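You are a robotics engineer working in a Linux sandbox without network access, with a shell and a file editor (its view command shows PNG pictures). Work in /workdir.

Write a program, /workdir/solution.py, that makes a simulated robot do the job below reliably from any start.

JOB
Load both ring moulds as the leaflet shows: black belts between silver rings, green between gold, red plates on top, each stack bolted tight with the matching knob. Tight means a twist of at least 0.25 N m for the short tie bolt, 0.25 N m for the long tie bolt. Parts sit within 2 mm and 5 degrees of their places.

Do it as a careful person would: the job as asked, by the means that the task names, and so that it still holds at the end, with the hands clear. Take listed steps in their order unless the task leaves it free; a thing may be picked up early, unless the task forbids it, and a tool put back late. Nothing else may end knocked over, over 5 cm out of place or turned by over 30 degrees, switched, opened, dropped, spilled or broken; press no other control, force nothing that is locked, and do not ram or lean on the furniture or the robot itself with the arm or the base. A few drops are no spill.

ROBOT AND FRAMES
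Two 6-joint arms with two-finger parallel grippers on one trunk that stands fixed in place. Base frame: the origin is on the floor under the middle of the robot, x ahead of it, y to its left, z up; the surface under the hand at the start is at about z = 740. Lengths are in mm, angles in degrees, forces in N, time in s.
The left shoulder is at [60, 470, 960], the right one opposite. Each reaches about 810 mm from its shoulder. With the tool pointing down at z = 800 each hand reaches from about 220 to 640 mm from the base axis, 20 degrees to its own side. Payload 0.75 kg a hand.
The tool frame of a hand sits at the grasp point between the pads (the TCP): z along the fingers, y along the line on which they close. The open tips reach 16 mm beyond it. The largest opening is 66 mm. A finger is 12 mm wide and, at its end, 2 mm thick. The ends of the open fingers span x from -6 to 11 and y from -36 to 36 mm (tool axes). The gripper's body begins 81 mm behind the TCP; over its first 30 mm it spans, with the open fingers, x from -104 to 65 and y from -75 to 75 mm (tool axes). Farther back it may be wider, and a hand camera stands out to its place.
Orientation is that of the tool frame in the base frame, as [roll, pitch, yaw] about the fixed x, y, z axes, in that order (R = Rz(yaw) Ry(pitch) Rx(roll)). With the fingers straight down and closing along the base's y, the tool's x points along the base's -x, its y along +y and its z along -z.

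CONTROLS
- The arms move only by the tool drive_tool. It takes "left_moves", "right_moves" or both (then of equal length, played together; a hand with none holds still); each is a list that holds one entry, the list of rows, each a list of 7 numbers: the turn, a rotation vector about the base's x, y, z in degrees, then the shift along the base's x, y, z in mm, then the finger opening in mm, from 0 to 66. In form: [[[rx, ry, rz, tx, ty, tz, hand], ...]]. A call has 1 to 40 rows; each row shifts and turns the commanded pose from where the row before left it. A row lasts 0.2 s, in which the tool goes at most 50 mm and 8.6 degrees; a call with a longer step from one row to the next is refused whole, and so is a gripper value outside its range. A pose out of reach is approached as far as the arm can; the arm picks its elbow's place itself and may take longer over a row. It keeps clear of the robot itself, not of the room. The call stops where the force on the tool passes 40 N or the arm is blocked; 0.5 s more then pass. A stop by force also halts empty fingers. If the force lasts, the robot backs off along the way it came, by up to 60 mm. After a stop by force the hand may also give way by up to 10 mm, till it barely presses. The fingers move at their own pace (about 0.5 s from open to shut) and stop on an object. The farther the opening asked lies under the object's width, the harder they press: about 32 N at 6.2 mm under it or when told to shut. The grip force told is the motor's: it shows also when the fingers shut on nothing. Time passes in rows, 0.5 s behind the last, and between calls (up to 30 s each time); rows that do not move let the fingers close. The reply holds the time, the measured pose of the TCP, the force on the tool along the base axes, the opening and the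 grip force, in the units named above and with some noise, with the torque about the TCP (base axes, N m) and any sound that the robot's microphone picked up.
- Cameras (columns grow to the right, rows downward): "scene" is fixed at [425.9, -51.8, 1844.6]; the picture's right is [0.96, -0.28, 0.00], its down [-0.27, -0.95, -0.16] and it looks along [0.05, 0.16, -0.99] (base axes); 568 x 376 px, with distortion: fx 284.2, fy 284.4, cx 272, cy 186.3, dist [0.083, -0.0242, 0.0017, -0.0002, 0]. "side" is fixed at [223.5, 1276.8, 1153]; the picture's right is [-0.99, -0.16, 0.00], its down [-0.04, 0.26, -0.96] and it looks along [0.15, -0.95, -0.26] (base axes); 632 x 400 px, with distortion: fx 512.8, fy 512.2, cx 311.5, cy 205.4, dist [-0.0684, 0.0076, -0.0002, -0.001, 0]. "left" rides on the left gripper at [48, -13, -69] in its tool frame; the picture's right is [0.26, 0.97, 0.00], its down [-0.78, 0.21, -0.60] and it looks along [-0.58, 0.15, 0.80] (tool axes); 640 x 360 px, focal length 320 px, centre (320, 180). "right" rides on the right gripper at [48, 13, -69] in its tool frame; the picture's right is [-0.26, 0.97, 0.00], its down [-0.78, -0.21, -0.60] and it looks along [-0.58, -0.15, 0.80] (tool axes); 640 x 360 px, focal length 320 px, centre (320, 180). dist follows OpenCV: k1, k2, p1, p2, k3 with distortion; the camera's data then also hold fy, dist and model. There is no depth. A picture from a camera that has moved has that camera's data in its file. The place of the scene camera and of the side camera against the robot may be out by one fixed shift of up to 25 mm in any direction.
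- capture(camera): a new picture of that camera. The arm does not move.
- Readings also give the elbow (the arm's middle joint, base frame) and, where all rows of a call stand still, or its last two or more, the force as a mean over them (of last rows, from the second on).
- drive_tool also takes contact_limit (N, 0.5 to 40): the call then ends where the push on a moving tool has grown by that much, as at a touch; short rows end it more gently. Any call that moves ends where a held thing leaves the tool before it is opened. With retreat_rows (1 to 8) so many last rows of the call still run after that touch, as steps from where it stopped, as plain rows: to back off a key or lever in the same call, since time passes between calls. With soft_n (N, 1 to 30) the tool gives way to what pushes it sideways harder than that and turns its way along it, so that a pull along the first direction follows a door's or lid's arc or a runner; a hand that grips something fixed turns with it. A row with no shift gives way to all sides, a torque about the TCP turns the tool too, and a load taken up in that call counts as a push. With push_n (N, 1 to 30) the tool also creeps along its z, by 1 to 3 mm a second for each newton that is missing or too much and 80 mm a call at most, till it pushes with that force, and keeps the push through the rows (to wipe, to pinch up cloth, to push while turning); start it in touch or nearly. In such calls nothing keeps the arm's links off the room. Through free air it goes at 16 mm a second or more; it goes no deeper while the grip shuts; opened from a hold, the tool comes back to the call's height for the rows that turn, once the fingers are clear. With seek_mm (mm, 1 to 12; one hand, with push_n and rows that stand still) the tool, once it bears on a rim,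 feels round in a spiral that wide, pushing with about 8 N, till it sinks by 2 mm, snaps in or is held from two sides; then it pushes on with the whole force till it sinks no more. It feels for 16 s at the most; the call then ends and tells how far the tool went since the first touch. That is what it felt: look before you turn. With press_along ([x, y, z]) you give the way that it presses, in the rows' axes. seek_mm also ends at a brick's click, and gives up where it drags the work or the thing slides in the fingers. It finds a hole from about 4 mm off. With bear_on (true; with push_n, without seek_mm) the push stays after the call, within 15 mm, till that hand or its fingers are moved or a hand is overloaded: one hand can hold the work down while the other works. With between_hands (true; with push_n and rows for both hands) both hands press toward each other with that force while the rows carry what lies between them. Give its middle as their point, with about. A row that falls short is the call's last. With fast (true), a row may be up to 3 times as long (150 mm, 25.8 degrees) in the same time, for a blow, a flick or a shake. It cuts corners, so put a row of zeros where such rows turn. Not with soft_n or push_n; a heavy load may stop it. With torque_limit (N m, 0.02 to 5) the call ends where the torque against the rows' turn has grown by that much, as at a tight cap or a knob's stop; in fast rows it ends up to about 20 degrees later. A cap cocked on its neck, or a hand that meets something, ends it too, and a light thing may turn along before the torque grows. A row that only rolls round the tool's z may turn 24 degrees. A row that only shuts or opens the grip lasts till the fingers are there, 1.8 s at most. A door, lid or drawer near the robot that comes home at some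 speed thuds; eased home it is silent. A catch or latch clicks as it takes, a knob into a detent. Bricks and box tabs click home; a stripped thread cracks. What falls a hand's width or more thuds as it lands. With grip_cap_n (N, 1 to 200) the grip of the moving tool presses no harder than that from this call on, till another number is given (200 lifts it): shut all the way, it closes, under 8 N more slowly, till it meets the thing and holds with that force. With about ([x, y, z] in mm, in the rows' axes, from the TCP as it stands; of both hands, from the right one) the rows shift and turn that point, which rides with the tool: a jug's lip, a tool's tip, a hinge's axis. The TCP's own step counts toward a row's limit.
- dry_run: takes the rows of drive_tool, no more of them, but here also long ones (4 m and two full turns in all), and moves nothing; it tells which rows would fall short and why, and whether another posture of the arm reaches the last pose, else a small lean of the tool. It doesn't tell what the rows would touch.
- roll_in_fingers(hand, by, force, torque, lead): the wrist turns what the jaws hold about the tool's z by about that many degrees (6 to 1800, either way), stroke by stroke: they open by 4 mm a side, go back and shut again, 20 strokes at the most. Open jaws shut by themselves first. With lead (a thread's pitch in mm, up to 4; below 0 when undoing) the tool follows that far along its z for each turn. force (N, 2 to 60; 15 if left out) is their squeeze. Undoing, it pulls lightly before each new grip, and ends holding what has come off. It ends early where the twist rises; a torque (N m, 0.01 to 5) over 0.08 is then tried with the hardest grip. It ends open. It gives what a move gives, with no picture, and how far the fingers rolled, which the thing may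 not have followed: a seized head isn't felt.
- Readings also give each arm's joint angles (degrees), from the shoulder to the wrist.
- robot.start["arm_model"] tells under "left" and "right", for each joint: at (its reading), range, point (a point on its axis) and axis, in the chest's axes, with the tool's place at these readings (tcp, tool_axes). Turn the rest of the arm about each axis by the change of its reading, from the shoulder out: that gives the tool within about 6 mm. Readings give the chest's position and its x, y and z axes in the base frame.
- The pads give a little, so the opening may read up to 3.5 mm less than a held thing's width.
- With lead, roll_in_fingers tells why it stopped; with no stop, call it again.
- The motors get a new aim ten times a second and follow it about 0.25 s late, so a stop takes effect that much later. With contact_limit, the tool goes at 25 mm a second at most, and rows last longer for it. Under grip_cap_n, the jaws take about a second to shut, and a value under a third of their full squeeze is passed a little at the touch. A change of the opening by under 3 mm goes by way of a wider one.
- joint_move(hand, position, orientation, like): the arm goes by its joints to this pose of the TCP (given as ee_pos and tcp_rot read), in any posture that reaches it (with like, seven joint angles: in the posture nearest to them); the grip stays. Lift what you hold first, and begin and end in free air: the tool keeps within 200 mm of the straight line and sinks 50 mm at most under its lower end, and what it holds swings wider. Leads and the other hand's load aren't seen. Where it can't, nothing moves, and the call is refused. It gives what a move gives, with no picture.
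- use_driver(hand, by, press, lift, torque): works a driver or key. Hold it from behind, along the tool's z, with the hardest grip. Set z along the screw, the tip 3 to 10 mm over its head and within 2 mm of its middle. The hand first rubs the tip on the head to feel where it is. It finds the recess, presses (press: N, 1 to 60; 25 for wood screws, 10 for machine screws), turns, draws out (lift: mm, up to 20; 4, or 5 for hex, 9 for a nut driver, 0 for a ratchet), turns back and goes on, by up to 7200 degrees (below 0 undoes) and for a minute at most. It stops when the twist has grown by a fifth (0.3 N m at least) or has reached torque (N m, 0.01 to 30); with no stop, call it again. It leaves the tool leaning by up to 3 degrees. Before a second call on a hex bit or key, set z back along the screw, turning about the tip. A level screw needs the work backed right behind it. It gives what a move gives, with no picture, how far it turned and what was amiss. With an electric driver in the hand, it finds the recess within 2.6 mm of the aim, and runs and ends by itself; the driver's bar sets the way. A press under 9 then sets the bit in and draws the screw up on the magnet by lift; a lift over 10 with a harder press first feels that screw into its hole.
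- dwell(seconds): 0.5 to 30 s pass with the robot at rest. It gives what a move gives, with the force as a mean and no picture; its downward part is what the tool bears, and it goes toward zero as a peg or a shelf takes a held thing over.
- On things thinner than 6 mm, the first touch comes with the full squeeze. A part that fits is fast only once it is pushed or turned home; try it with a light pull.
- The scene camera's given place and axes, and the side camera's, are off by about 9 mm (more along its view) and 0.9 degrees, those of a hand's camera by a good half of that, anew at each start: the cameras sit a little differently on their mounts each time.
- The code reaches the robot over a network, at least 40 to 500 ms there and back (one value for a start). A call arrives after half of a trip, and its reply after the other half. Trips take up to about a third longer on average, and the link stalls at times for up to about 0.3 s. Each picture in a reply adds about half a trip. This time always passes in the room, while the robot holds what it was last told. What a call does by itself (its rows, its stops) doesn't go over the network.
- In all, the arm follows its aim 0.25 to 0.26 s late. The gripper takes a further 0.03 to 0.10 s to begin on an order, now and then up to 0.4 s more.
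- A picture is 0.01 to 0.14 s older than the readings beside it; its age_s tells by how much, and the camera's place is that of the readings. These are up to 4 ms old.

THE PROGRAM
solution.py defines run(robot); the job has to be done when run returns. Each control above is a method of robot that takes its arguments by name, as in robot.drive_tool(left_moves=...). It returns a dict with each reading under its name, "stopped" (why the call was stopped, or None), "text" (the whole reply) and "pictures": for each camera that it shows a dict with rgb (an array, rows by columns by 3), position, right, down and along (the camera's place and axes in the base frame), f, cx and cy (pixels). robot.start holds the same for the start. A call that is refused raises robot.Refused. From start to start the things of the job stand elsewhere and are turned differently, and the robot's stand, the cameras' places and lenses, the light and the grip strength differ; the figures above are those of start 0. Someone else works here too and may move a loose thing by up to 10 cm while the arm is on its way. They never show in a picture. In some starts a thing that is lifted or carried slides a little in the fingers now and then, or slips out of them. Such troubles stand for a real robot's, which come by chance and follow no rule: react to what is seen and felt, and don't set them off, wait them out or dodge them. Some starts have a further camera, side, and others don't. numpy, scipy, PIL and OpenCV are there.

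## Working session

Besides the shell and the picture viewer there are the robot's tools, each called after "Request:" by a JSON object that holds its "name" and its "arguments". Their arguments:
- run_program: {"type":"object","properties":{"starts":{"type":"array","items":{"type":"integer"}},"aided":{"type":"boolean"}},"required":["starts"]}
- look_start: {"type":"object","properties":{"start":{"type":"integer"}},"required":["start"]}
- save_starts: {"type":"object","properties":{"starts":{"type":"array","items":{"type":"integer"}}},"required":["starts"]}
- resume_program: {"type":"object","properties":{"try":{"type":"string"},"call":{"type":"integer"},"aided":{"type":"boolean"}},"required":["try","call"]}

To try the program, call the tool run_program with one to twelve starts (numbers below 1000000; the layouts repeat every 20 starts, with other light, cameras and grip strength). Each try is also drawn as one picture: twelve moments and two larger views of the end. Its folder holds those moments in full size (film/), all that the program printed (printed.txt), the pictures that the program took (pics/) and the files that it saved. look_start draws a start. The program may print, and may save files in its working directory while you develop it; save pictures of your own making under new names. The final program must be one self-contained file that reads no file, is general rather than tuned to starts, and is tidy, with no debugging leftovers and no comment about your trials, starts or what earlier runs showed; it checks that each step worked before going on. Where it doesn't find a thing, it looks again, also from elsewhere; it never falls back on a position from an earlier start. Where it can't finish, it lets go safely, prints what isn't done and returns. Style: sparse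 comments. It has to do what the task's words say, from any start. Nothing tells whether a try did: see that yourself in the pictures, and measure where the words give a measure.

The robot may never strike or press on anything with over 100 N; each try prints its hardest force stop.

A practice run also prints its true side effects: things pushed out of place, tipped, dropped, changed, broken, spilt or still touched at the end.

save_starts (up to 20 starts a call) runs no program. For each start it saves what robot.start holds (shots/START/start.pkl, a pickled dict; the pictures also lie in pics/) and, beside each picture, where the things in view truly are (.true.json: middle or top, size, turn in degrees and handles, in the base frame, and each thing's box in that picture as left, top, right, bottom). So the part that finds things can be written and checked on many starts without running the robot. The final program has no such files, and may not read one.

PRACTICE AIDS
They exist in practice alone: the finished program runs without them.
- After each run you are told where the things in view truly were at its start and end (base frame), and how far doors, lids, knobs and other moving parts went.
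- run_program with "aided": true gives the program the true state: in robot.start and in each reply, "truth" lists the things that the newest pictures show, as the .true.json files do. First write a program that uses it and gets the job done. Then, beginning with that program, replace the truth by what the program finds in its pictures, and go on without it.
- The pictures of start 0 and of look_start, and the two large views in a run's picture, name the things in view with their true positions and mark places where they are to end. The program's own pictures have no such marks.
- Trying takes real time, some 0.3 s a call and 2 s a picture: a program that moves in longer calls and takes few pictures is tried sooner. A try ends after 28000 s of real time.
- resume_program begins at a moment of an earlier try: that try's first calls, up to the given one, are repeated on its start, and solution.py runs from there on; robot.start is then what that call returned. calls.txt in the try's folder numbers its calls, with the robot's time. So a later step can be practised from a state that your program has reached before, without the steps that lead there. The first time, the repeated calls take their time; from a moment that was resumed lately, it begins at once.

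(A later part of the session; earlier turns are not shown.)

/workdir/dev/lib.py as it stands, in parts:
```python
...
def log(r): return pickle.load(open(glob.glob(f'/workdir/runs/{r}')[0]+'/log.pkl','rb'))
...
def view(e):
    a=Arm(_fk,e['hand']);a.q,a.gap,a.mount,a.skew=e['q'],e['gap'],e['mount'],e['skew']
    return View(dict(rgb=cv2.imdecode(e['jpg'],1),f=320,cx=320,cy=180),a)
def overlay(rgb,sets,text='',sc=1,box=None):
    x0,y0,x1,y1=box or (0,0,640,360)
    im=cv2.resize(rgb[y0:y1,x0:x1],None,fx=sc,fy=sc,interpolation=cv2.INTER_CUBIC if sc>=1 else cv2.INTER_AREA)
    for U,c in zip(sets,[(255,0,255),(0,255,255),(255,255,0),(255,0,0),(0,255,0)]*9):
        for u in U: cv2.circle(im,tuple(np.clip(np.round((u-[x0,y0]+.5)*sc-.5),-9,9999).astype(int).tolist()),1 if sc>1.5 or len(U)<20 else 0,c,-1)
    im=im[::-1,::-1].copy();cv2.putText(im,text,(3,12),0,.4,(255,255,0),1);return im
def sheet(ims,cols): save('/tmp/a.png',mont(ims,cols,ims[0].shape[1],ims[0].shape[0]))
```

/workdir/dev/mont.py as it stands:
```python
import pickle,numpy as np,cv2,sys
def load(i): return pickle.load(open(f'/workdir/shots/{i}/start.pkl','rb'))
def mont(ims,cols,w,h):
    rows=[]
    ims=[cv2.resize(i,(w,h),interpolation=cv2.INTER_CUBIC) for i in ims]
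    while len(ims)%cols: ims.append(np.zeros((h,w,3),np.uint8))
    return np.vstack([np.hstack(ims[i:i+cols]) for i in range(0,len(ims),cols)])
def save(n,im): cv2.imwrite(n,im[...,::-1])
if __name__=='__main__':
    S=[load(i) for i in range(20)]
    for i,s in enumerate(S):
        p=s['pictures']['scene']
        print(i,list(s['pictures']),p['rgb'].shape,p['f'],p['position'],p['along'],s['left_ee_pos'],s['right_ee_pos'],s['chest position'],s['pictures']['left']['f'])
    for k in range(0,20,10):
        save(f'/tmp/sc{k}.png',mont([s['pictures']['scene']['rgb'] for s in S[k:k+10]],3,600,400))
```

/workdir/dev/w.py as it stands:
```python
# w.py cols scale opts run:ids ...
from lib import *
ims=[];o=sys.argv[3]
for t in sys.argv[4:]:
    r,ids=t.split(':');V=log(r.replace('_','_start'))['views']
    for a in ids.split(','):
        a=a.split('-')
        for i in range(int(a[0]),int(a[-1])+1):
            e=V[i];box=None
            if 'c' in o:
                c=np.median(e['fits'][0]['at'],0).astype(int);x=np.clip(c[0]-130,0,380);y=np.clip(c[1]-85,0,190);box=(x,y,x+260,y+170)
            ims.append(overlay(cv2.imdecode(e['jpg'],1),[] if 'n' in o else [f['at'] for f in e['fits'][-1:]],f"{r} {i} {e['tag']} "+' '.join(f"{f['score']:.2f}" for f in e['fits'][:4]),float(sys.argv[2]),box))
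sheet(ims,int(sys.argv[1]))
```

Request:
{"name": "run_program", "arguments": {"starts": [1,5,7,8,10,12], "aided": true}}

```text
start 1: the program crashed; ended at 168 s after 90 calls; force stops 0; side effects: rm wide top is still touched; picture: runs/026_start1/film.png
truly, at the start (base frame, mm): narrow raw belt middle [367.0, 396.0, 744.0], turned -91.0 degrees; narrow mould ring middle [415.0, -79.0, 749.0], turned -119.0 degrees; narrow raw belt middle [616.0, -245.0, 744.0], turned -109.0 degrees; narrow mould ring middle [500.0, -274.0, 749.0], turned -76.0 degrees; narrow raw belt middle [433.0, 79.0, 744.0], turned -109.0 degrees; narrow mould ring middle [617.0, -153.0, 749.0], turned -113.0 degrees; narrow raw belt middle [458.0, 166.0, 744.0], turned 102.0 degrees; closing plate middle [499.0, 274.0, 749.0], turned -97.0 degrees; wide raw belt middle [576.0, 150.0, 746.0], turned 113.0 degrees; wide mould ring middle [495.0, -367.0, 752.0], turned -92.0 degrees; wide raw belt middle [500.0, 374.0, 746.0], turned -93.0 degrees; wide mould ring middle [380.0, -256.0, 752.0], turned -100.0 degrees; wide raw belt middle [406.0, -395.0, 746.0], turned -91.0 degrees; wide mould ring middle [494.0, -184.0, 752.0], turned -98.0 degrees; wide raw belt middle [596.0, 280.0, 746.0], turned -104.0 degrees; closing plate middle [375.0, 276.0, 749.0], turned -87.0 degrees
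truly, at the end (base frame, mm): narrow raw belt middle [367.0, 396.0, 744.0], turned -91.0 degrees; narrow mould ring middle [415.0, -79.0, 749.0], turned -119.0 degrees; narrow raw belt middle [616.0, -245.0, 744.0], turned -109.0 degrees; narrow mould ring middle [500.0, -274.0, 749.0], turned -76.0 degrees; narrow raw belt middle [433.0, 79.0, 744.0], turned -109.0 degrees; narrow mould ring middle [617.0, -153.0, 749.0], turned -113.0 degrees; narrow raw belt middle [458.0, 166.0, 744.0], turned 102.0 degrees; closing plate middle [499.0, 274.0, 749.0], turned -97.0 degrees; wide raw belt middle [576.0, 150.0, 746.0], turned 113.0 degrees; wide mould ring middle [495.0, -367.0, 752.0], turned -92.0 degrees; wide raw belt middle [500.0, 374.0, 746.0], turned -93.0 degrees; wide mould ring middle [380.0, -256.0, 752.0], turned -100.0 degrees; wide raw belt middle [406.0, -395.0, 746.0], turned -91.0 degrees; wide mould ring middle [494.0, -184.0, 752.0], turned -98.0 degrees; wide raw belt middle [596.0, 280.0, 746.0], turned -104.0 degrees; closing plate middle [373.0, 474.0, 773.0], turned -102.0 degrees
Traceback (most recent call last):
  File "solution.py", line 1513, in run
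    try: _run(_R(robot))
         ~~~~^^^^^^^^^^^
  File "solution.py", line 1455, in run
    try: spot=upset(m,kind,*((44,-46,30) if kind.soft else (50,-50,33)))
              ~~~~~^^^^^^^^^^^^^^^^^^^^^^^^^^^^^^^^^^^^^^^^^^^^^^^^^^^^^
  File "solution.py", line 1446, in upset
    arm.release(kind.opening+(0 if kind.soft else 28));arm.follow(line(arm.q,arm.reach(spot+UP*(h+14)+28*arm.outward(spot),grip),5),learn=False);arm.rise(50)
    ~~~~~~~~~~~^^^^^^^^^^^^^^^^^^^^^^^^^^^^^^^^^^^^^^^
  File "solution.py", line 681, in release
    self.send([self.rest(self.q)] * 3, [self.opening, opening, opening])
    ~~~~~~~~~^^^^^^^^^^^^^^^^^^^^^^^^^^^^^^^^^^^^^^^^^^^^^^^^^^^^^^^^^^^
  File "solution.py", line 631, in send
    self.read(self.robot.drive_tool(**{self.hand + "_moves": [rows[i:i + 40]]}, **limits))
              ~~~~~~~~~~~~~~~~~~~~~^^^^^^^^^^^^^^^^^^^^^^^^^^^^^^^^^^^^^^^^^^^^^^^^^^^^^^
  File "solution.py", line 1494, in f
    def f(**a): NC[0]+=1;return getattr(s.r,k)(**a)
                                ~~~~~~~~~~~~~~^^^^^
Refused: 84.0 is not a number from 0 to 66

start 5: the program ran to its end; ended at 765 s after 340 calls; force stops 0; side effects: none; picture: runs/026_start5/film.png
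truly, at the start (base frame, mm): narrow raw belt middle [369.0, 293.0, 744.0], turned -53.0 degrees; narrow mould ring middle [368.0, -177.0, 749.0], turned -112.0 degrees; narrow raw belt middle [619.0, -390.0, 744.0], turned -80.0 degrees; narrow mould ring middle [475.0, -368.0, 749.0], turned -90.0 degrees; narrow raw belt middle [354.0, 77.0, 744.0], turned -80.0 degrees; narrow mould ring middle [606.0, -268.0, 749.0], turned -138.0 degrees; narrow raw belt middle [469.0, 82.0, 744.0], turned -83.0 degrees; closing plate middle [499.0, 179.0, 749.0], turned -82.0 degrees; wide raw belt middle [610.0, 58.0, 746.0], turned -114.0 degrees; wide mould ring middle [509.0, -466.0, 752.0], turned 159.0 degrees; wide raw belt middle [522.0, 299.0, 746.0], turned -87.0 degrees; wide mould ring middle [379.0, -370.0, 752.0], turned -102.0 degrees; wide raw belt middle [408.0, -471.0, 746.0], turned -67.0 degrees; wide mould ring middle [503.0, -272.0, 752.0], turned -124.0 degrees; wide raw belt middle [589.0, 153.0, 746.0], turned -92.0 degrees; closing plate middle [380.0, 166.0, 749.0], turned -94.0 degrees
truly, at the end (base frame, mm): narrow raw belt middle [369.0, 293.0, 744.0], turned -53.0 degrees; narrow mould ring middle [392.0, -4.0, 749.0], turned 20.0 degrees; narrow raw belt middle [619.0, -390.0, 744.0], turned -80.0 degrees; narrow mould ring middle [475.0, -368.0, 749.0], turned -90.0 degrees; narrow raw belt middle [354.0, 77.0, 744.0], turned -80.0 degrees; narrow mould ring middle [606.0, -268.0, 749.0], turned -138.0 degrees; narrow raw belt middle [469.0, 82.0, 744.0], turned -83.0 degrees; closing plate middle [499.0, 179.0, 749.0], turned -82.0 degrees; wide raw belt middle [610.0, 58.0, 746.0], turned -114.0 degrees; wide mould ring middle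 [509.0, -466.0, 752.0], turned 159.0 degrees; wide raw belt middle [522.0, 299.0, 746.0], turned -87.0 degrees; wide mould ring middle [379.0, -370.0, 752.0], turned -102.0 degrees; wide raw belt middle [432.0, -61.0, 746.0], turned -60.0 degrees; wide mould ring middle [503.0, -272.0, 752.0], turned -124.0 degrees; wide raw belt middle [589.0, 153.0, 746.0], turned -92.0 degrees; closing plate middle [380.0, 166.0, 749.0], turned -94.0 degrees

start 7: the program ran to its end; ended at 1207 s after 411 calls; force stops 0; side effects: none; picture: runs/026_start7/film.png
truly, at the start (base frame, mm): narrow raw belt middle [329.0, 401.0, 744.0], turned -61.0 degrees; narrow mould ring middle [357.0, -106.0, 749.0], turned -99.0 degrees; narrow raw belt middle [617.0, -228.0, 744.0], turned -67.0 degrees; narrow mould ring middle [452.0, -180.0, 749.0], turned -101.0 degrees; narrow raw belt middle [350.0, 160.0, 744.0], turned -71.0 degrees; narrow mould ring middle [540.0, -137.0, 749.0], turned -105.0 degrees; narrow raw belt middle [485.0, 223.0, 744.0], turned -90.0 degrees; closing plate middle [437.0, 315.0, 749.0], turned -96.0 degrees; wide raw belt middle [614.0, 169.0, 746.0], turned -70.0 degrees; wide mould ring middle [441.0, -352.0, 752.0], turned 60.0 degrees; wide raw belt middle [429.0, 416.0, 746.0], turned -87.0 degrees; wide mould ring middle [354.0, -218.0, 752.0], turned -110.0 degrees; wide raw belt middle [354.0, -328.0, 746.0], turned -92.0 degrees; wide mould ring middle [345.0, 13.0, 752.0], turned -61.0 degrees; wide raw belt middle [604.0, 310.0, 746.0], turned -76.0 degrees; closing plate middle [339.0, 293.0, 749.0], turned -88.0 degrees
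truly, at the end (base frame, mm): narrow raw belt middle [419.0, 201.0, 744.0], turned -151.0 degrees; narrow mould ring middle [357.0, -106.0, 749.0], turned -99.0 degrees; narrow raw belt middle [617.0, -228.0, 744.0], turned -67.0 degrees; narrow mould ring middle [452.0, -180.0, 749.0], turned -101.0 degrees; narrow raw belt middle [350.0, 160.0, 744.0], turned -71.0 degrees; narrow mould ring middle [540.0, -137.0, 749.0], turned -105.0 degrees; narrow raw belt middle [486.0, 221.0, 744.0], turned -90.0 degrees; closing plate middle [437.0, 315.0, 749.0], turned -96.0 degrees; wide raw belt middle [614.0, 169.0, 746.0], turned -70.0 degrees; wide mould ring middle [441.0, -352.0, 752.0], turned 60.0 degrees; wide raw belt middle [429.0, 416.0, 746.0], turned -87.0 degrees; wide mould ring middle [354.0, -218.0, 752.0], turned -110.0 degrees; wide raw belt middle [354.0, -328.0, 746.0], turned -92.0 degrees; wide mould ring middle [430.0, -104.0, 752.0], turned 75.0 degrees; wide raw belt middle [604.0, 310.0, 746.0], turned -76.0 degrees; closing plate middle [339.0, 293.0, 749.0], turned -88.0 degrees

start 8: the program crashed; ended at 213 s after 95 calls; force stops 0; side effects: rm wide top is still touched; picture: runs/026_start8/film.png
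truly, at the start (base frame, mm): narrow raw belt middle [268.0, 299.0, 744.0], turned -85.0 degrees; narrow mould ring middle [298.0, -224.0, 749.0], turned -107.0 degrees; narrow raw belt middle [526.0, -315.0, 744.0], turned -3.0 degrees; narrow mould ring middle [391.0, -312.0, 749.0], turned -90.0 degrees; narrow raw belt middle [344.0, 13.0, 744.0], turned -91.0 degrees; narrow mould ring middle [488.0, -210.0, 749.0], turned -79.0 degrees; narrow raw belt middle [292.0, 100.0, 744.0], turned -56.0 degrees; closing plate middle [396.0, 224.0, 749.0], turned -108.0 degrees; wide raw belt middle [494.0, 105.0, 746.0], turned -114.0 degrees; wide mould ring middle [395.0, -403.0, 752.0], turned -82.0 degrees; wide raw belt middle [399.0, 346.0, 746.0], turned -73.0 degrees; wide mould ring middle [304.0, -316.0, 752.0], turned -90.0 degrees; wide raw belt middle [276.0, -415.0, 746.0], turned 125.0 degrees; wide mould ring middle [388.0, -223.0, 752.0], turned -106.0 degrees; wide raw belt middle [541.0, 208.0, 746.0], turned 138.0 degrees; closing plate middle [258.0, 223.0, 749.0], turned -91.0 degrees
truly, at the end (base frame, mm): narrow raw belt middle [268.0, 299.0, 744.0], turned -85.0 degrees; narrow mould ring middle [298.0, -224.0, 749.0], turned -107.0 degrees; narrow raw belt middle [526.0, -315.0, 744.0], turned -3.0 degrees; narrow mould ring middle [391.0, -312.0, 749.0], turned -90.0 degrees; narrow raw belt middle [344.0, 13.0, 744.0], turned -91.0 degrees; narrow mould ring middle [488.0, -210.0, 749.0], turned -79.0 degrees; narrow raw belt middle [292.0, 100.0, 744.0], turned -56.0 degrees; closing plate middle [396.0, 224.0, 749.0], turned -108.0 degrees; wide raw belt middle [494.0, 105.0, 746.0], turned -114.0 degrees; wide mould ring middle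 [395.0, -403.0, 752.0], turned -82.0 degrees; wide raw belt middle [399.0, 346.0, 746.0], turned -73.0 degrees; wide mould ring middle [304.0, -316.0, 752.0], turned -90.0 degrees; wide raw belt middle [276.0, -415.0, 746.0], turned 125.0 degrees; wide mould ring middle [388.0, -223.0, 752.0], turned -106.0 degrees; wide raw belt middle [541.0, 208.0, 746.0], turned 138.0 degrees; closing plate middle [383.0, 452.0, 769.0], turned -108.0 degrees
Traceback (most recent call last):
  File "solution.py", line 1513, in run
    try: _run(_R(robot))
         ~~~~^^^^^^^^^^^
  File "solution.py", line 1455, in run
    try: spot=upset(m,kind,*((44,-46,30) if kind.soft else (50,-50,33)))
              ~~~~~^^^^^^^^^^^^^^^^^^^^^^^^^^^^^^^^^^^^^^^^^^^^^^^^^^^^^
  File "solution.py", line 1446, in upset
    arm.release(kind.opening+(0 if kind.soft else 28));arm.follow(line(arm.q,arm.reach(spot+UP*(h+14)+28*arm.outward(spot),grip),5),learn=False);arm.rise(50)
    ~~~~~~~~~~~^^^^^^^^^^^^^^^^^^^^^^^^^^^^^^^^^^^^^^^
  File "solution.py", line 681, in release
    self.send([self.rest(self.q)] * 3, [self.opening, opening, opening])
    ~~~~~~~~~^^^^^^^^^^^^^^^^^^^^^^^^^^^^^^^^^^^^^^^^^^^^^^^^^^^^^^^^^^^
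  File "solution.py", line 631, in send
    self.read(self.robot.drive_tool(**{self.hand + "_moves": [rows[i:i + 40]]}, **limits))
              ~~~~~~~~~~~~~~~~~~~~~^^^^^^^^^^^^^^^^^^^^^^^^^^^^^^^^^^^^^^^^^^^^^^^^^^^^^^
  File "solution.py", line 1494, in f
    def f(**a): NC[0]+=1;return getattr(s.r,k)(**a)
                                ~~~~~~~~~~~~~~^^^^^
Refused: 84.0 is not a number from 0 to 66

start 10: the program crashed; ended at 142 s after 81 calls; force stops 0; side effects: rm wide top is still touched; picture: runs/026_start10/film.png
truly, at the start (base frame, mm): narrow raw belt middle [359.0, 368.0, 744.0], turned -63.0 degrees; narrow mould ring middle [363.0, -115.0, 749.0], turned -121.0 degrees; narrow raw belt middle [609.0, -195.0, 744.0], turned -92.0 degrees; narrow mould ring middle [497.0, -255.0, 749.0], turned -97.0 degrees; narrow raw belt middle [408.0, 131.0, 744.0], turned -60.0 degrees; narrow mould ring middle [667.0, -74.0, 749.0], turned -89.0 degrees; narrow raw belt middle [508.0, 179.0, 744.0], turned -91.0 degrees; closing plate middle [493.0, 257.0, 749.0], turned -81.0 degrees; wide raw belt middle [635.0, 159.0, 746.0], turned -60.0 degrees; wide mould ring middle [492.0, -404.0, 752.0], turned -62.0 degrees; wide raw belt middle [484.0, 387.0, 746.0], turned -99.0 degrees; wide mould ring middle [401.0, -255.0, 752.0], turned -84.0 degrees; wide raw belt middle [364.0, -357.0, 746.0], turned -53.0 degrees; wide mould ring middle [505.0, -155.0, 752.0], turned -95.0 degrees; wide raw belt middle [643.0, 268.0, 746.0], turned -172.0 degrees; closing plate middle [409.0, 274.0, 749.0], turned -81.0 degrees
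truly, at the end (base frame, mm): narrow raw belt middle [359.0, 368.0, 744.0], turned -63.0 degrees; narrow mould ring middle [363.0, -115.0, 749.0], turned -121.0 degrees; narrow raw belt middle [609.0, -195.0, 744.0], turned -92.0 degrees; narrow mould ring middle [497.0, -255.0, 749.0], turned -97.0 degrees; narrow raw belt middle [408.0, 131.0, 744.0], turned -60.0 degrees; narrow mould ring middle [667.0, -74.0, 749.0], turned -89.0 degrees; narrow raw belt middle [508.0, 179.0, 744.0], turned -91.0 degrees; closing plate middle [493.0, 257.0, 749.0], turned -81.0 degrees; wide raw belt middle [635.0, 159.0, 746.0], turned -60.0 degrees; wide mould ring middle [492.0, -404.0, 752.0], turned -62.0 degrees; wide raw belt middle [484.0, 387.0, 746.0], turned -99.0 degrees; wide mould ring middle [401.0, -255.0, 752.0], turned -84.0 degrees; wide raw belt middle [364.0, -357.0, 746.0], turned -53.0 degrees; wide mould ring middle [505.0, -155.0, 752.0], turned -95.0 degrees; wide raw belt middle [643.0, 268.0, 746.0], turned -172.0 degrees; closing plate middle [380.0, 467.0, 769.0], turned -110.0 degrees
Traceback (most recent call last):
  File "solution.py", line 1513, in run
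    try: _run(_R(robot))
         ~~~~^^^^^^^^^^^
  File "solution.py", line 1455, in run
    try: spot=upset(m,kind,*((44,-46,30) if kind.soft else (50,-50,33)))
              ~~~~~^^^^^^^^^^^^^^^^^^^^^^^^^^^^^^^^^^^^^^^^^^^^^^^^^^^^^
  File "solution.py", line 1446, in upset
    arm.release(kind.opening+(0 if kind.soft else 28));arm.follow(line(arm.q,arm.reach(spot+UP*(h+14)+28*arm.outward(spot),grip),5),learn=False);arm.rise(50)
    ~~~~~~~~~~~^^^^^^^^^^^^^^^^^^^^^^^^^^^^^^^^^^^^^^^
  File "solution.py", line 681, in release
    self.send([self.rest(self.q)] * 3, [self.opening, opening, opening])
    ~~~~~~~~~^^^^^^^^^^^^^^^^^^^^^^^^^^^^^^^^^^^^^^^^^^^^^^^^^^^^^^^^^^^
  File "solution.py", line 631, in send
    self.read(self.robot.drive_tool(**{self.hand + "_moves": [rows[i:i + 40]]}, **limits))
              ~~~~~~~~~~~~~~~~~~~~~^^^^^^^^^^^^^^^^^^^^^^^^^^^^^^^^^^^^^^^^^^^^^^^^^^^^^^
  File "solution.py", line 1494, in f
    def f(**a): NC[0]+=1;return getattr(s.r,k)(**a)
                                ~~~~~~~~~~~~~~^^^^^
Refused: 84.0 is not a number from 0 to 66

start 12: the program ran to its end; ended at 807 s after 363 calls; force stops 0; side effects: none; picture: runs/026_start12/film.png
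truly, at the start (base frame, mm): narrow raw belt middle [337.0, 355.0, 744.0], turned 118.0 degrees; narrow mould ring middle [322.0, -184.0, 749.0], turned -81.0 degrees; narrow raw belt middle [534.0, -223.0, 744.0], turned -62.0 degrees; narrow mould ring middle [445.0, -246.0, 749.0], turned -97.0 degrees; narrow raw belt middle [369.0, 124.0, 744.0], turned -76.0 degrees; narrow mould ring middle [589.0, -103.0, 749.0], turned -86.0 degrees; narrow raw belt middle [462.0, 172.0, 744.0], turned -93.0 degrees; closing plate middle [442.0, 262.0, 749.0], turned -79.0 degrees; wide raw belt middle [566.0, 159.0, 746.0], turned -87.0 degrees; wide mould ring middle [453.0, -388.0, 752.0], turned -102.0 degrees; wide raw belt middle [468.0, 388.0, 746.0], turned -122.0 degrees; wide mould ring middle [347.0, -268.0, 752.0], turned -87.0 degrees; wide raw belt middle [322.0, -363.0, 746.0], turned -98.0 degrees; wide mould ring middle [338.0, -74.0, 752.0], turned -110.0 degrees; wide raw belt middle [603.0, 276.0, 746.0], turned -97.0 degrees; closing plate middle [330.0, 262.0, 749.0], turned -84.0 degrees
truly, at the end (base frame, mm): narrow raw belt middle [337.0, 355.0, 744.0], turned 118.0 degrees; narrow mould ring middle [391.0, -2.0, 749.0], turned -64.0 degrees; narrow raw belt middle [534.0, -223.0, 744.0], turned -62.0 degrees; narrow mould ring middle [445.0, -246.0, 749.0], turned -97.0 degrees; narrow raw belt middle [369.0, 124.0, 744.0], turned -76.0 degrees; narrow mould ring middle [589.0, -103.0, 749.0], turned -86.0 degrees; narrow raw belt middle [462.0, 172.0, 744.0], turned -93.0 degrees; closing plate middle [442.0, 262.0, 749.0], turned -79.0 degrees; wide raw belt middle [566.0, 159.0, 746.0], turned -87.0 degrees; wide mould ring middle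 [453.0, -388.0, 752.0], turned -102.0 degrees; wide raw belt middle [468.0, 388.0, 746.0], turned -122.0 degrees; wide mould ring middle [347.0, -268.0, 752.0], turned -87.0 degrees; wide raw belt middle [405.0, -124.0, 746.0], turned -31.0 degrees; wide mould ring middle [338.0, -74.0, 752.0], turned -110.0 degrees; wide raw belt middle [603.0, 276.0, 746.0], turned -97.0 degrees; closing plate middle [330.0, 262.0, 749.0], turned -84.0 degrees
```

```bash
cd /workdir; for s in 5 7 12; do echo == $s; grep -E "^R |FOUND|TROUBLE|lying|ANCHOR|strays|pick upt" runs/026_start$s/dbg.txt | cut -c1-130 | sed 's/ t [0-9.]*$//'; done
```

```text
== 5
FOUND upturned silver ring [377.3 430.  740.2] 1.39 0.77
R upset silver ring True
left pick upturned silver ring [376.7 430.4 740.5] tilt 24 cost 0.0 None
left pick upturned silver ring [564.3 378.3 740.9] tilt 58 cost 20.0 None
FOUND silver ring [396.4 456.7 740.5] 0.84 0.69
R ok silver ring 0
FOUND green belt [ 381.2 -501.5  767. ] 90.03 0.83
R upset green belt True
FOUND green belt [ 411.3 -505.8  737.7] 0.26 0.98
R ok green belt 0
strays [ 602. -306.  750.] [ 636. -336.  750.] [549.  -43.3 755.8] [ 542.  -160.2  756. ]
TROUBLE the long tie bolt cannot be got hold of
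strays [ 602. -306.  750.] [ 638. -334.  750.] [549.  -43.3 755.8] [ 542.  -160.2  756. ]
TROUBLE the long tie bolt cannot be got hold of
strays [ 602. -306.  750.] [ 638. -334.  750.] [549.  -43.3 755.8] [ 542.  -160.2  756. ]
TROUBLE the long tie bolt cannot be got hold of
R FAIL long tie bolt
== 7
FOUND upturned gold ring [ 403.8 -449.8  735.2] 1.22 0.67
R upset gold ring True
right pick upturned gold ring [ 402.1 -449.5  737.9] tilt 24 cost 0.0 None
right pick upturned gold ring [ 595.4 -420.4  737.8] tilt 58 cost 0.0 None
FOUND gold ring [ 401.2 -453.6  736.6] 0.58 0.76
R ok gold ring 0
FOUND black belt [393.2 482.7 764.1] 89.49 0.91
R upset black belt True
FOUND black belt [420.8 492.3 736.8] 0.76 0.9
R ok black belt 0
FOUND short tie bolt [543.3 274.9 749.1] 76.92 0.49
left lying [543.3 274.9 749.1] [-0.2  1.   0.2] cost 80 slant 76.92
FOUND short tie bolt [392.2 504.1 748.8] 77.91 0.53
left lying [392.2 504.1 748.8] [1.  0.1 0.2] cost 40 slant 77.91
FOUND short tie bolt [341.7 556.7 748.8] 78.19 0.54
left lying [341.7 556.7 748.8] [0.9 0.3 0.2] cost 0 slant 43.2
R ok short tie bolt 0
strays [484. 302. 750.] [474. 258. 750.] [479.8  94.6 755.9] [489.6  -6.  756. ]
TROUBLE the short tie bolt cannot be got hold of
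strays [484. 302. 750.] [474. 258. 750.] [479.8  94.6 755.9] [489.6  -6.  756. ]
TROUBLE the short tie bolt cannot be got hold of
strays [484. 302. 750.] [474. 258. 750.] [479.8  94.6 755.9] [489.6  -6.  756. ]
TROUBLE the short tie bolt cannot be got hold of
R FAIL short tie bolt
== 12
FOUND upturned silver ring [414.  479.2 736.9] 1.37 0.63
R upset silver ring True
left pick upturned silver ring [413.4 476.8 738.3] tilt 24 cost 0.0 None
left pick upturned silver ring [367.5  -0.1 739.8] tilt 58 cost 0.0 None
FOUND silver ring [400.7 480.9 738.3] 0.24 0.71
R ok silver ring 0
FOUND green belt [ 291.  -351.2  767.4] 90.01 0.96
R upset green belt True
FOUND green belt [ 319.5 -341.8  738.5] 0.27 0.98
R ok green belt 0
strays [ 534. -194.  750.] [489.9  62.8 755.9] [490.1 -57.5 755.9]
TROUBLE the long tie bolt cannot be got hold of
strays [ 534. -194.  750.] [489.9  62.8 755.9] [490.1 -57.5 755.9]
TROUBLE the long tie bolt cannot be got hold of
strays [ 534. -194.  750.] [489.9  62.8 755.9] [490.1 -57.5 755.9]
TROUBLE the long tie bolt cannot be got hold of
R FAIL long tie bolt
```

```bash
cd /workdir; for s in 5 7 12; do echo == $s; grep -E "hunt.*bolt" runs/026_start$s/dbg.txt | cut -c1-130 | head -7; done
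```

```text
== 5
   v48 hunt long tie bolt [ 602.3 -285.6  754. ] lean [54.8 15.6] sc 0.24 tint 1.0
   v49 hunt long tie bolt [ 600.9 -263.1  758.5] lean [ 42.  -37.8] sc 0.23 tint 0.75
   v50 hunt long tie bolt [ 610.2 -278.2  763. ] lean [-53.5  17.5] sc 0.0 tint 0.0
   v51 hunt long tie bolt [ 582.1 -253.9  755.8] lean [ 36.2 -40.9] sc 0.15 tint 1.0
   v52 hunt long tie bolt [ 587.1 -263.2  767.6] lean [33.3 46. ] sc 0.22 tint 0.84
   v53 hunt long tie bolt [ 606.3 -331.   776.3] lean [-24.2  50.4] sc 0.23 tint 0.87
   v54 hunt long tie bolt [ 594.9 -279.9  755. ] lean [55.9  8.4] sc 0.17 tint 0.7
== 7
   v48 hunt short tie bolt [540.6 272.5 751.8] lean [-8.8 55.5] sc 0.35 tint 1.0
   v49 hunt short tie bolt [543.3 274.9 749.1] lean [-10.2  54.9] sc 0.49 tint 1.0
   v50 hunt short tie bolt [540.5 270.7 749.9] lean [-8.9 55.3] sc 0.42 tint 0.96
   v52 hunt short tie bolt [392.2 504.1 748.8] lean [55.9  3.8] sc 0.53 tint 1.0
   v53 hunt short tie bolt [390.1 505.  751.5] lean [55.6  3. ] sc 0.44 tint 1.0
   v54 hunt short tie bolt [391.1 502.3 749.4] lean [55.8  4.2] sc 0.42 tint 1.0
   v56 hunt short tie bolt [341.7 556.7 748.8] lean [53.5 16.9] sc 0.54 tint 1.0
== 12
   v50 hunt long tie bolt [ 435.1 -128.8  753.5] lean [-55.4  -7.2] sc 0.27 tint 0.54
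   v51 hunt long tie bolt [ 519.2 -124.7  757.4] lean [ 54.4 -13.4] sc 0.33 tint 1.0
   v52 hunt long tie bolt [ 538.6 -220.9  759.6] lean [-55.1   6.1] sc 0.0 tint 0.0
   v53 hunt long tie bolt [ 539.1 -173.2  775. ] lean [42.2 36.9] sc 0.18 tint 0.84
   v54 hunt long tie bolt [ 524.7 -163.6  760.2] lean [23.2 51.4] sc 0.31 tint 1.0
   v55 hunt long tie bolt [ 537.4 -223.6  757.4] lean [-55.4   6.5] sc 0.0 tint 0.0
   v56 hunt long tie bolt [546.1 130.7 752.7] lean [ 0.2 56.6] sc 0.16 tint 0.64
```

```bash
cd /workdir/dev; grep -E "hunt.*bolt" ../runs/026_start7/dbg.txt | cut -c1-8 | tr -d '\n'; python3 w.py 3 0.75 x 026_5:48,54 026_7:49,56,64 026_12:50-51,53-54
```

```text
   v48 h   v49 h   v50 h   v52 h   v53 h   v54 h   v56 h   v57 h   v58 h   v62 h   v63 h   v64 h   v65 h   v66 h   v67 h   v68 h   v69 h   v70 h   v71 h   v72 h   v73 h   v74 h   v75 h   v76 h   v77 h   v78 h   v79 h   v80 h   v81 h   v82 h   v84 h   v85 h   v86 h   v87 h   v88 h   v89 h   v90 h   v91 h   v92 h   v93 h   v94 h   v95 h   v96 h   v97 h   v98 h   v99 h   v100    v101    v102    v103    v104    v106    v107    v108    v109    v110    v111    v112    v113    v114    v115    v116    v117    v118    v119    v120    v121    v122    v123    v124    v125    v126 
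```

View /tmp/a.png

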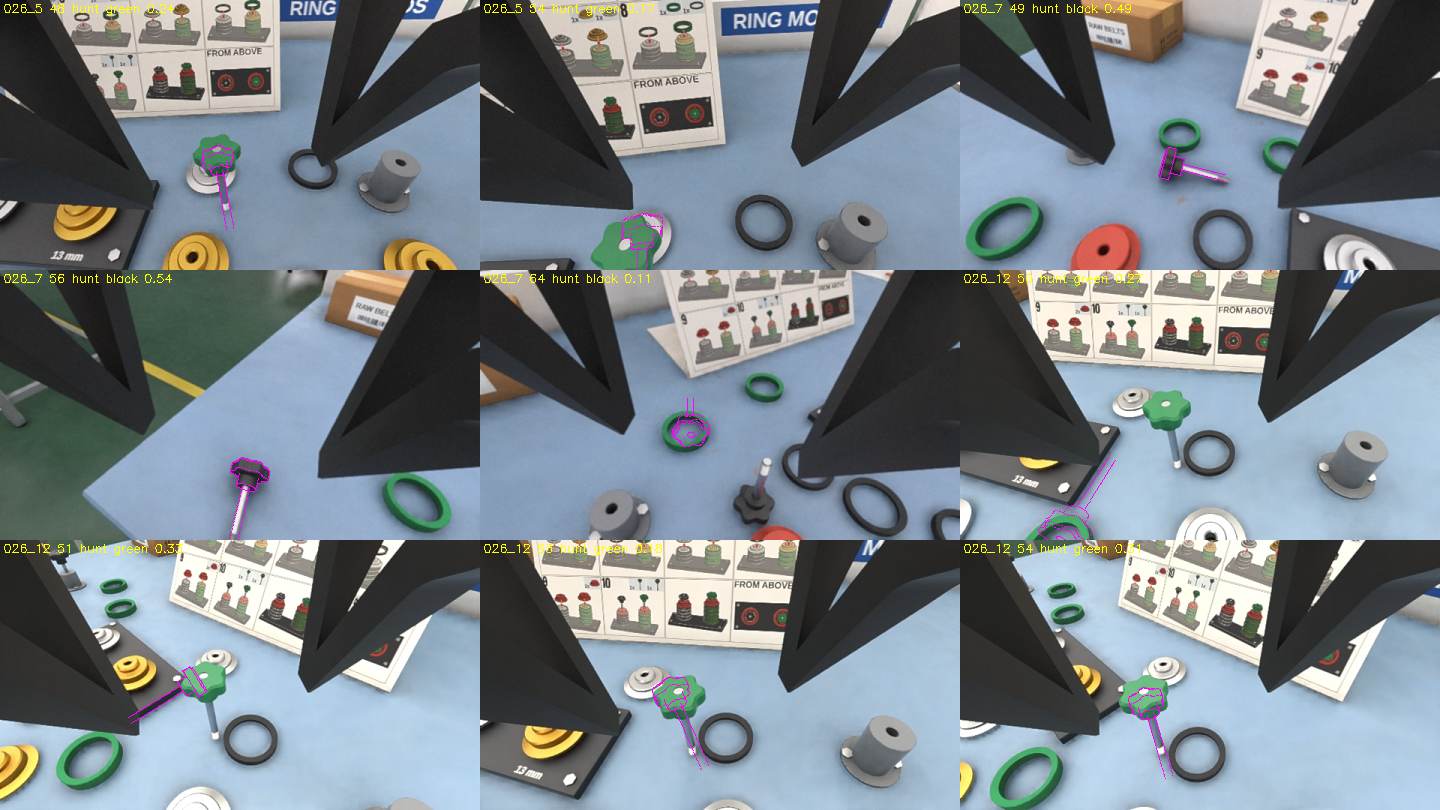

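```bash
cd /workdir/dev; grep -A9 "lying \[" ../runs/026_start7/dbg.txt | grep -E "^   v[0-9]+ short|settle|gap" | cut -c1-120; cat > t1.py <<'E'
from lib import *
V=log('026_start7')['views'];ims=[]
for i in (49,51,55,59):
    e=V[i];v=view(e);at=e['fits'][0]['at'];c=np.median(at,0).astype(int);w=75 if i==49 else 150;h=w*2//3;x=np.clip(c[0]-w,0,640-2*w);y=np.clip(c[1]-h,0,360-2*h)
    ims.append(overlay(np.uint8(255*(v.rgb/255.)**.6),[at],str(i),300/w,(x,y,x+2*w,y+2*h)))
sheet(ims,2)
E
python3 t1.py
```

```text
   v51 short tie bolt [536.7 273.8 753.1] d [-6.6 -1.1  4. ] lean [-7.2 55.4] sc 0.44
   settle [534.8 288.8 756.6] miss [0.5 1.2 0.7] calls 1
   gap 35.6 33.1
   v55 short tie bolt [389.4 504.2 753.6] d [-2.7  0.1  4.7] lean [56.   2.3] sc 0.44
   settle [404.6 504.9 756.8] miss [-0.4  0.   1.2] calls 3
   gap 35.3 33.3
   v59 short tie bolt [337.7 555.1 753.1] d [-4.  -1.6  4.3] lean [53.3 16.9] sc 0.42
   settle [352.2 559.7 756.5] miss [1.5 0.9 1.3] calls 1
   gap 35.3 33.6
   v60 short tie bolt [337.7 556.5 755. ] d [-1.   0.1  0.5] lean [53.8 16.5] sc 0.38
   v60 short tie bolt [337.8 556.4 754.2] d [-1.   0.   2.2] lean [52.8 17.9] sc 0.31
   v61 short tie bolt [523.4 403.3 773.2] d [-15.5   2.2 -20.8] lean [0.2 0.1] sc 0.28
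```

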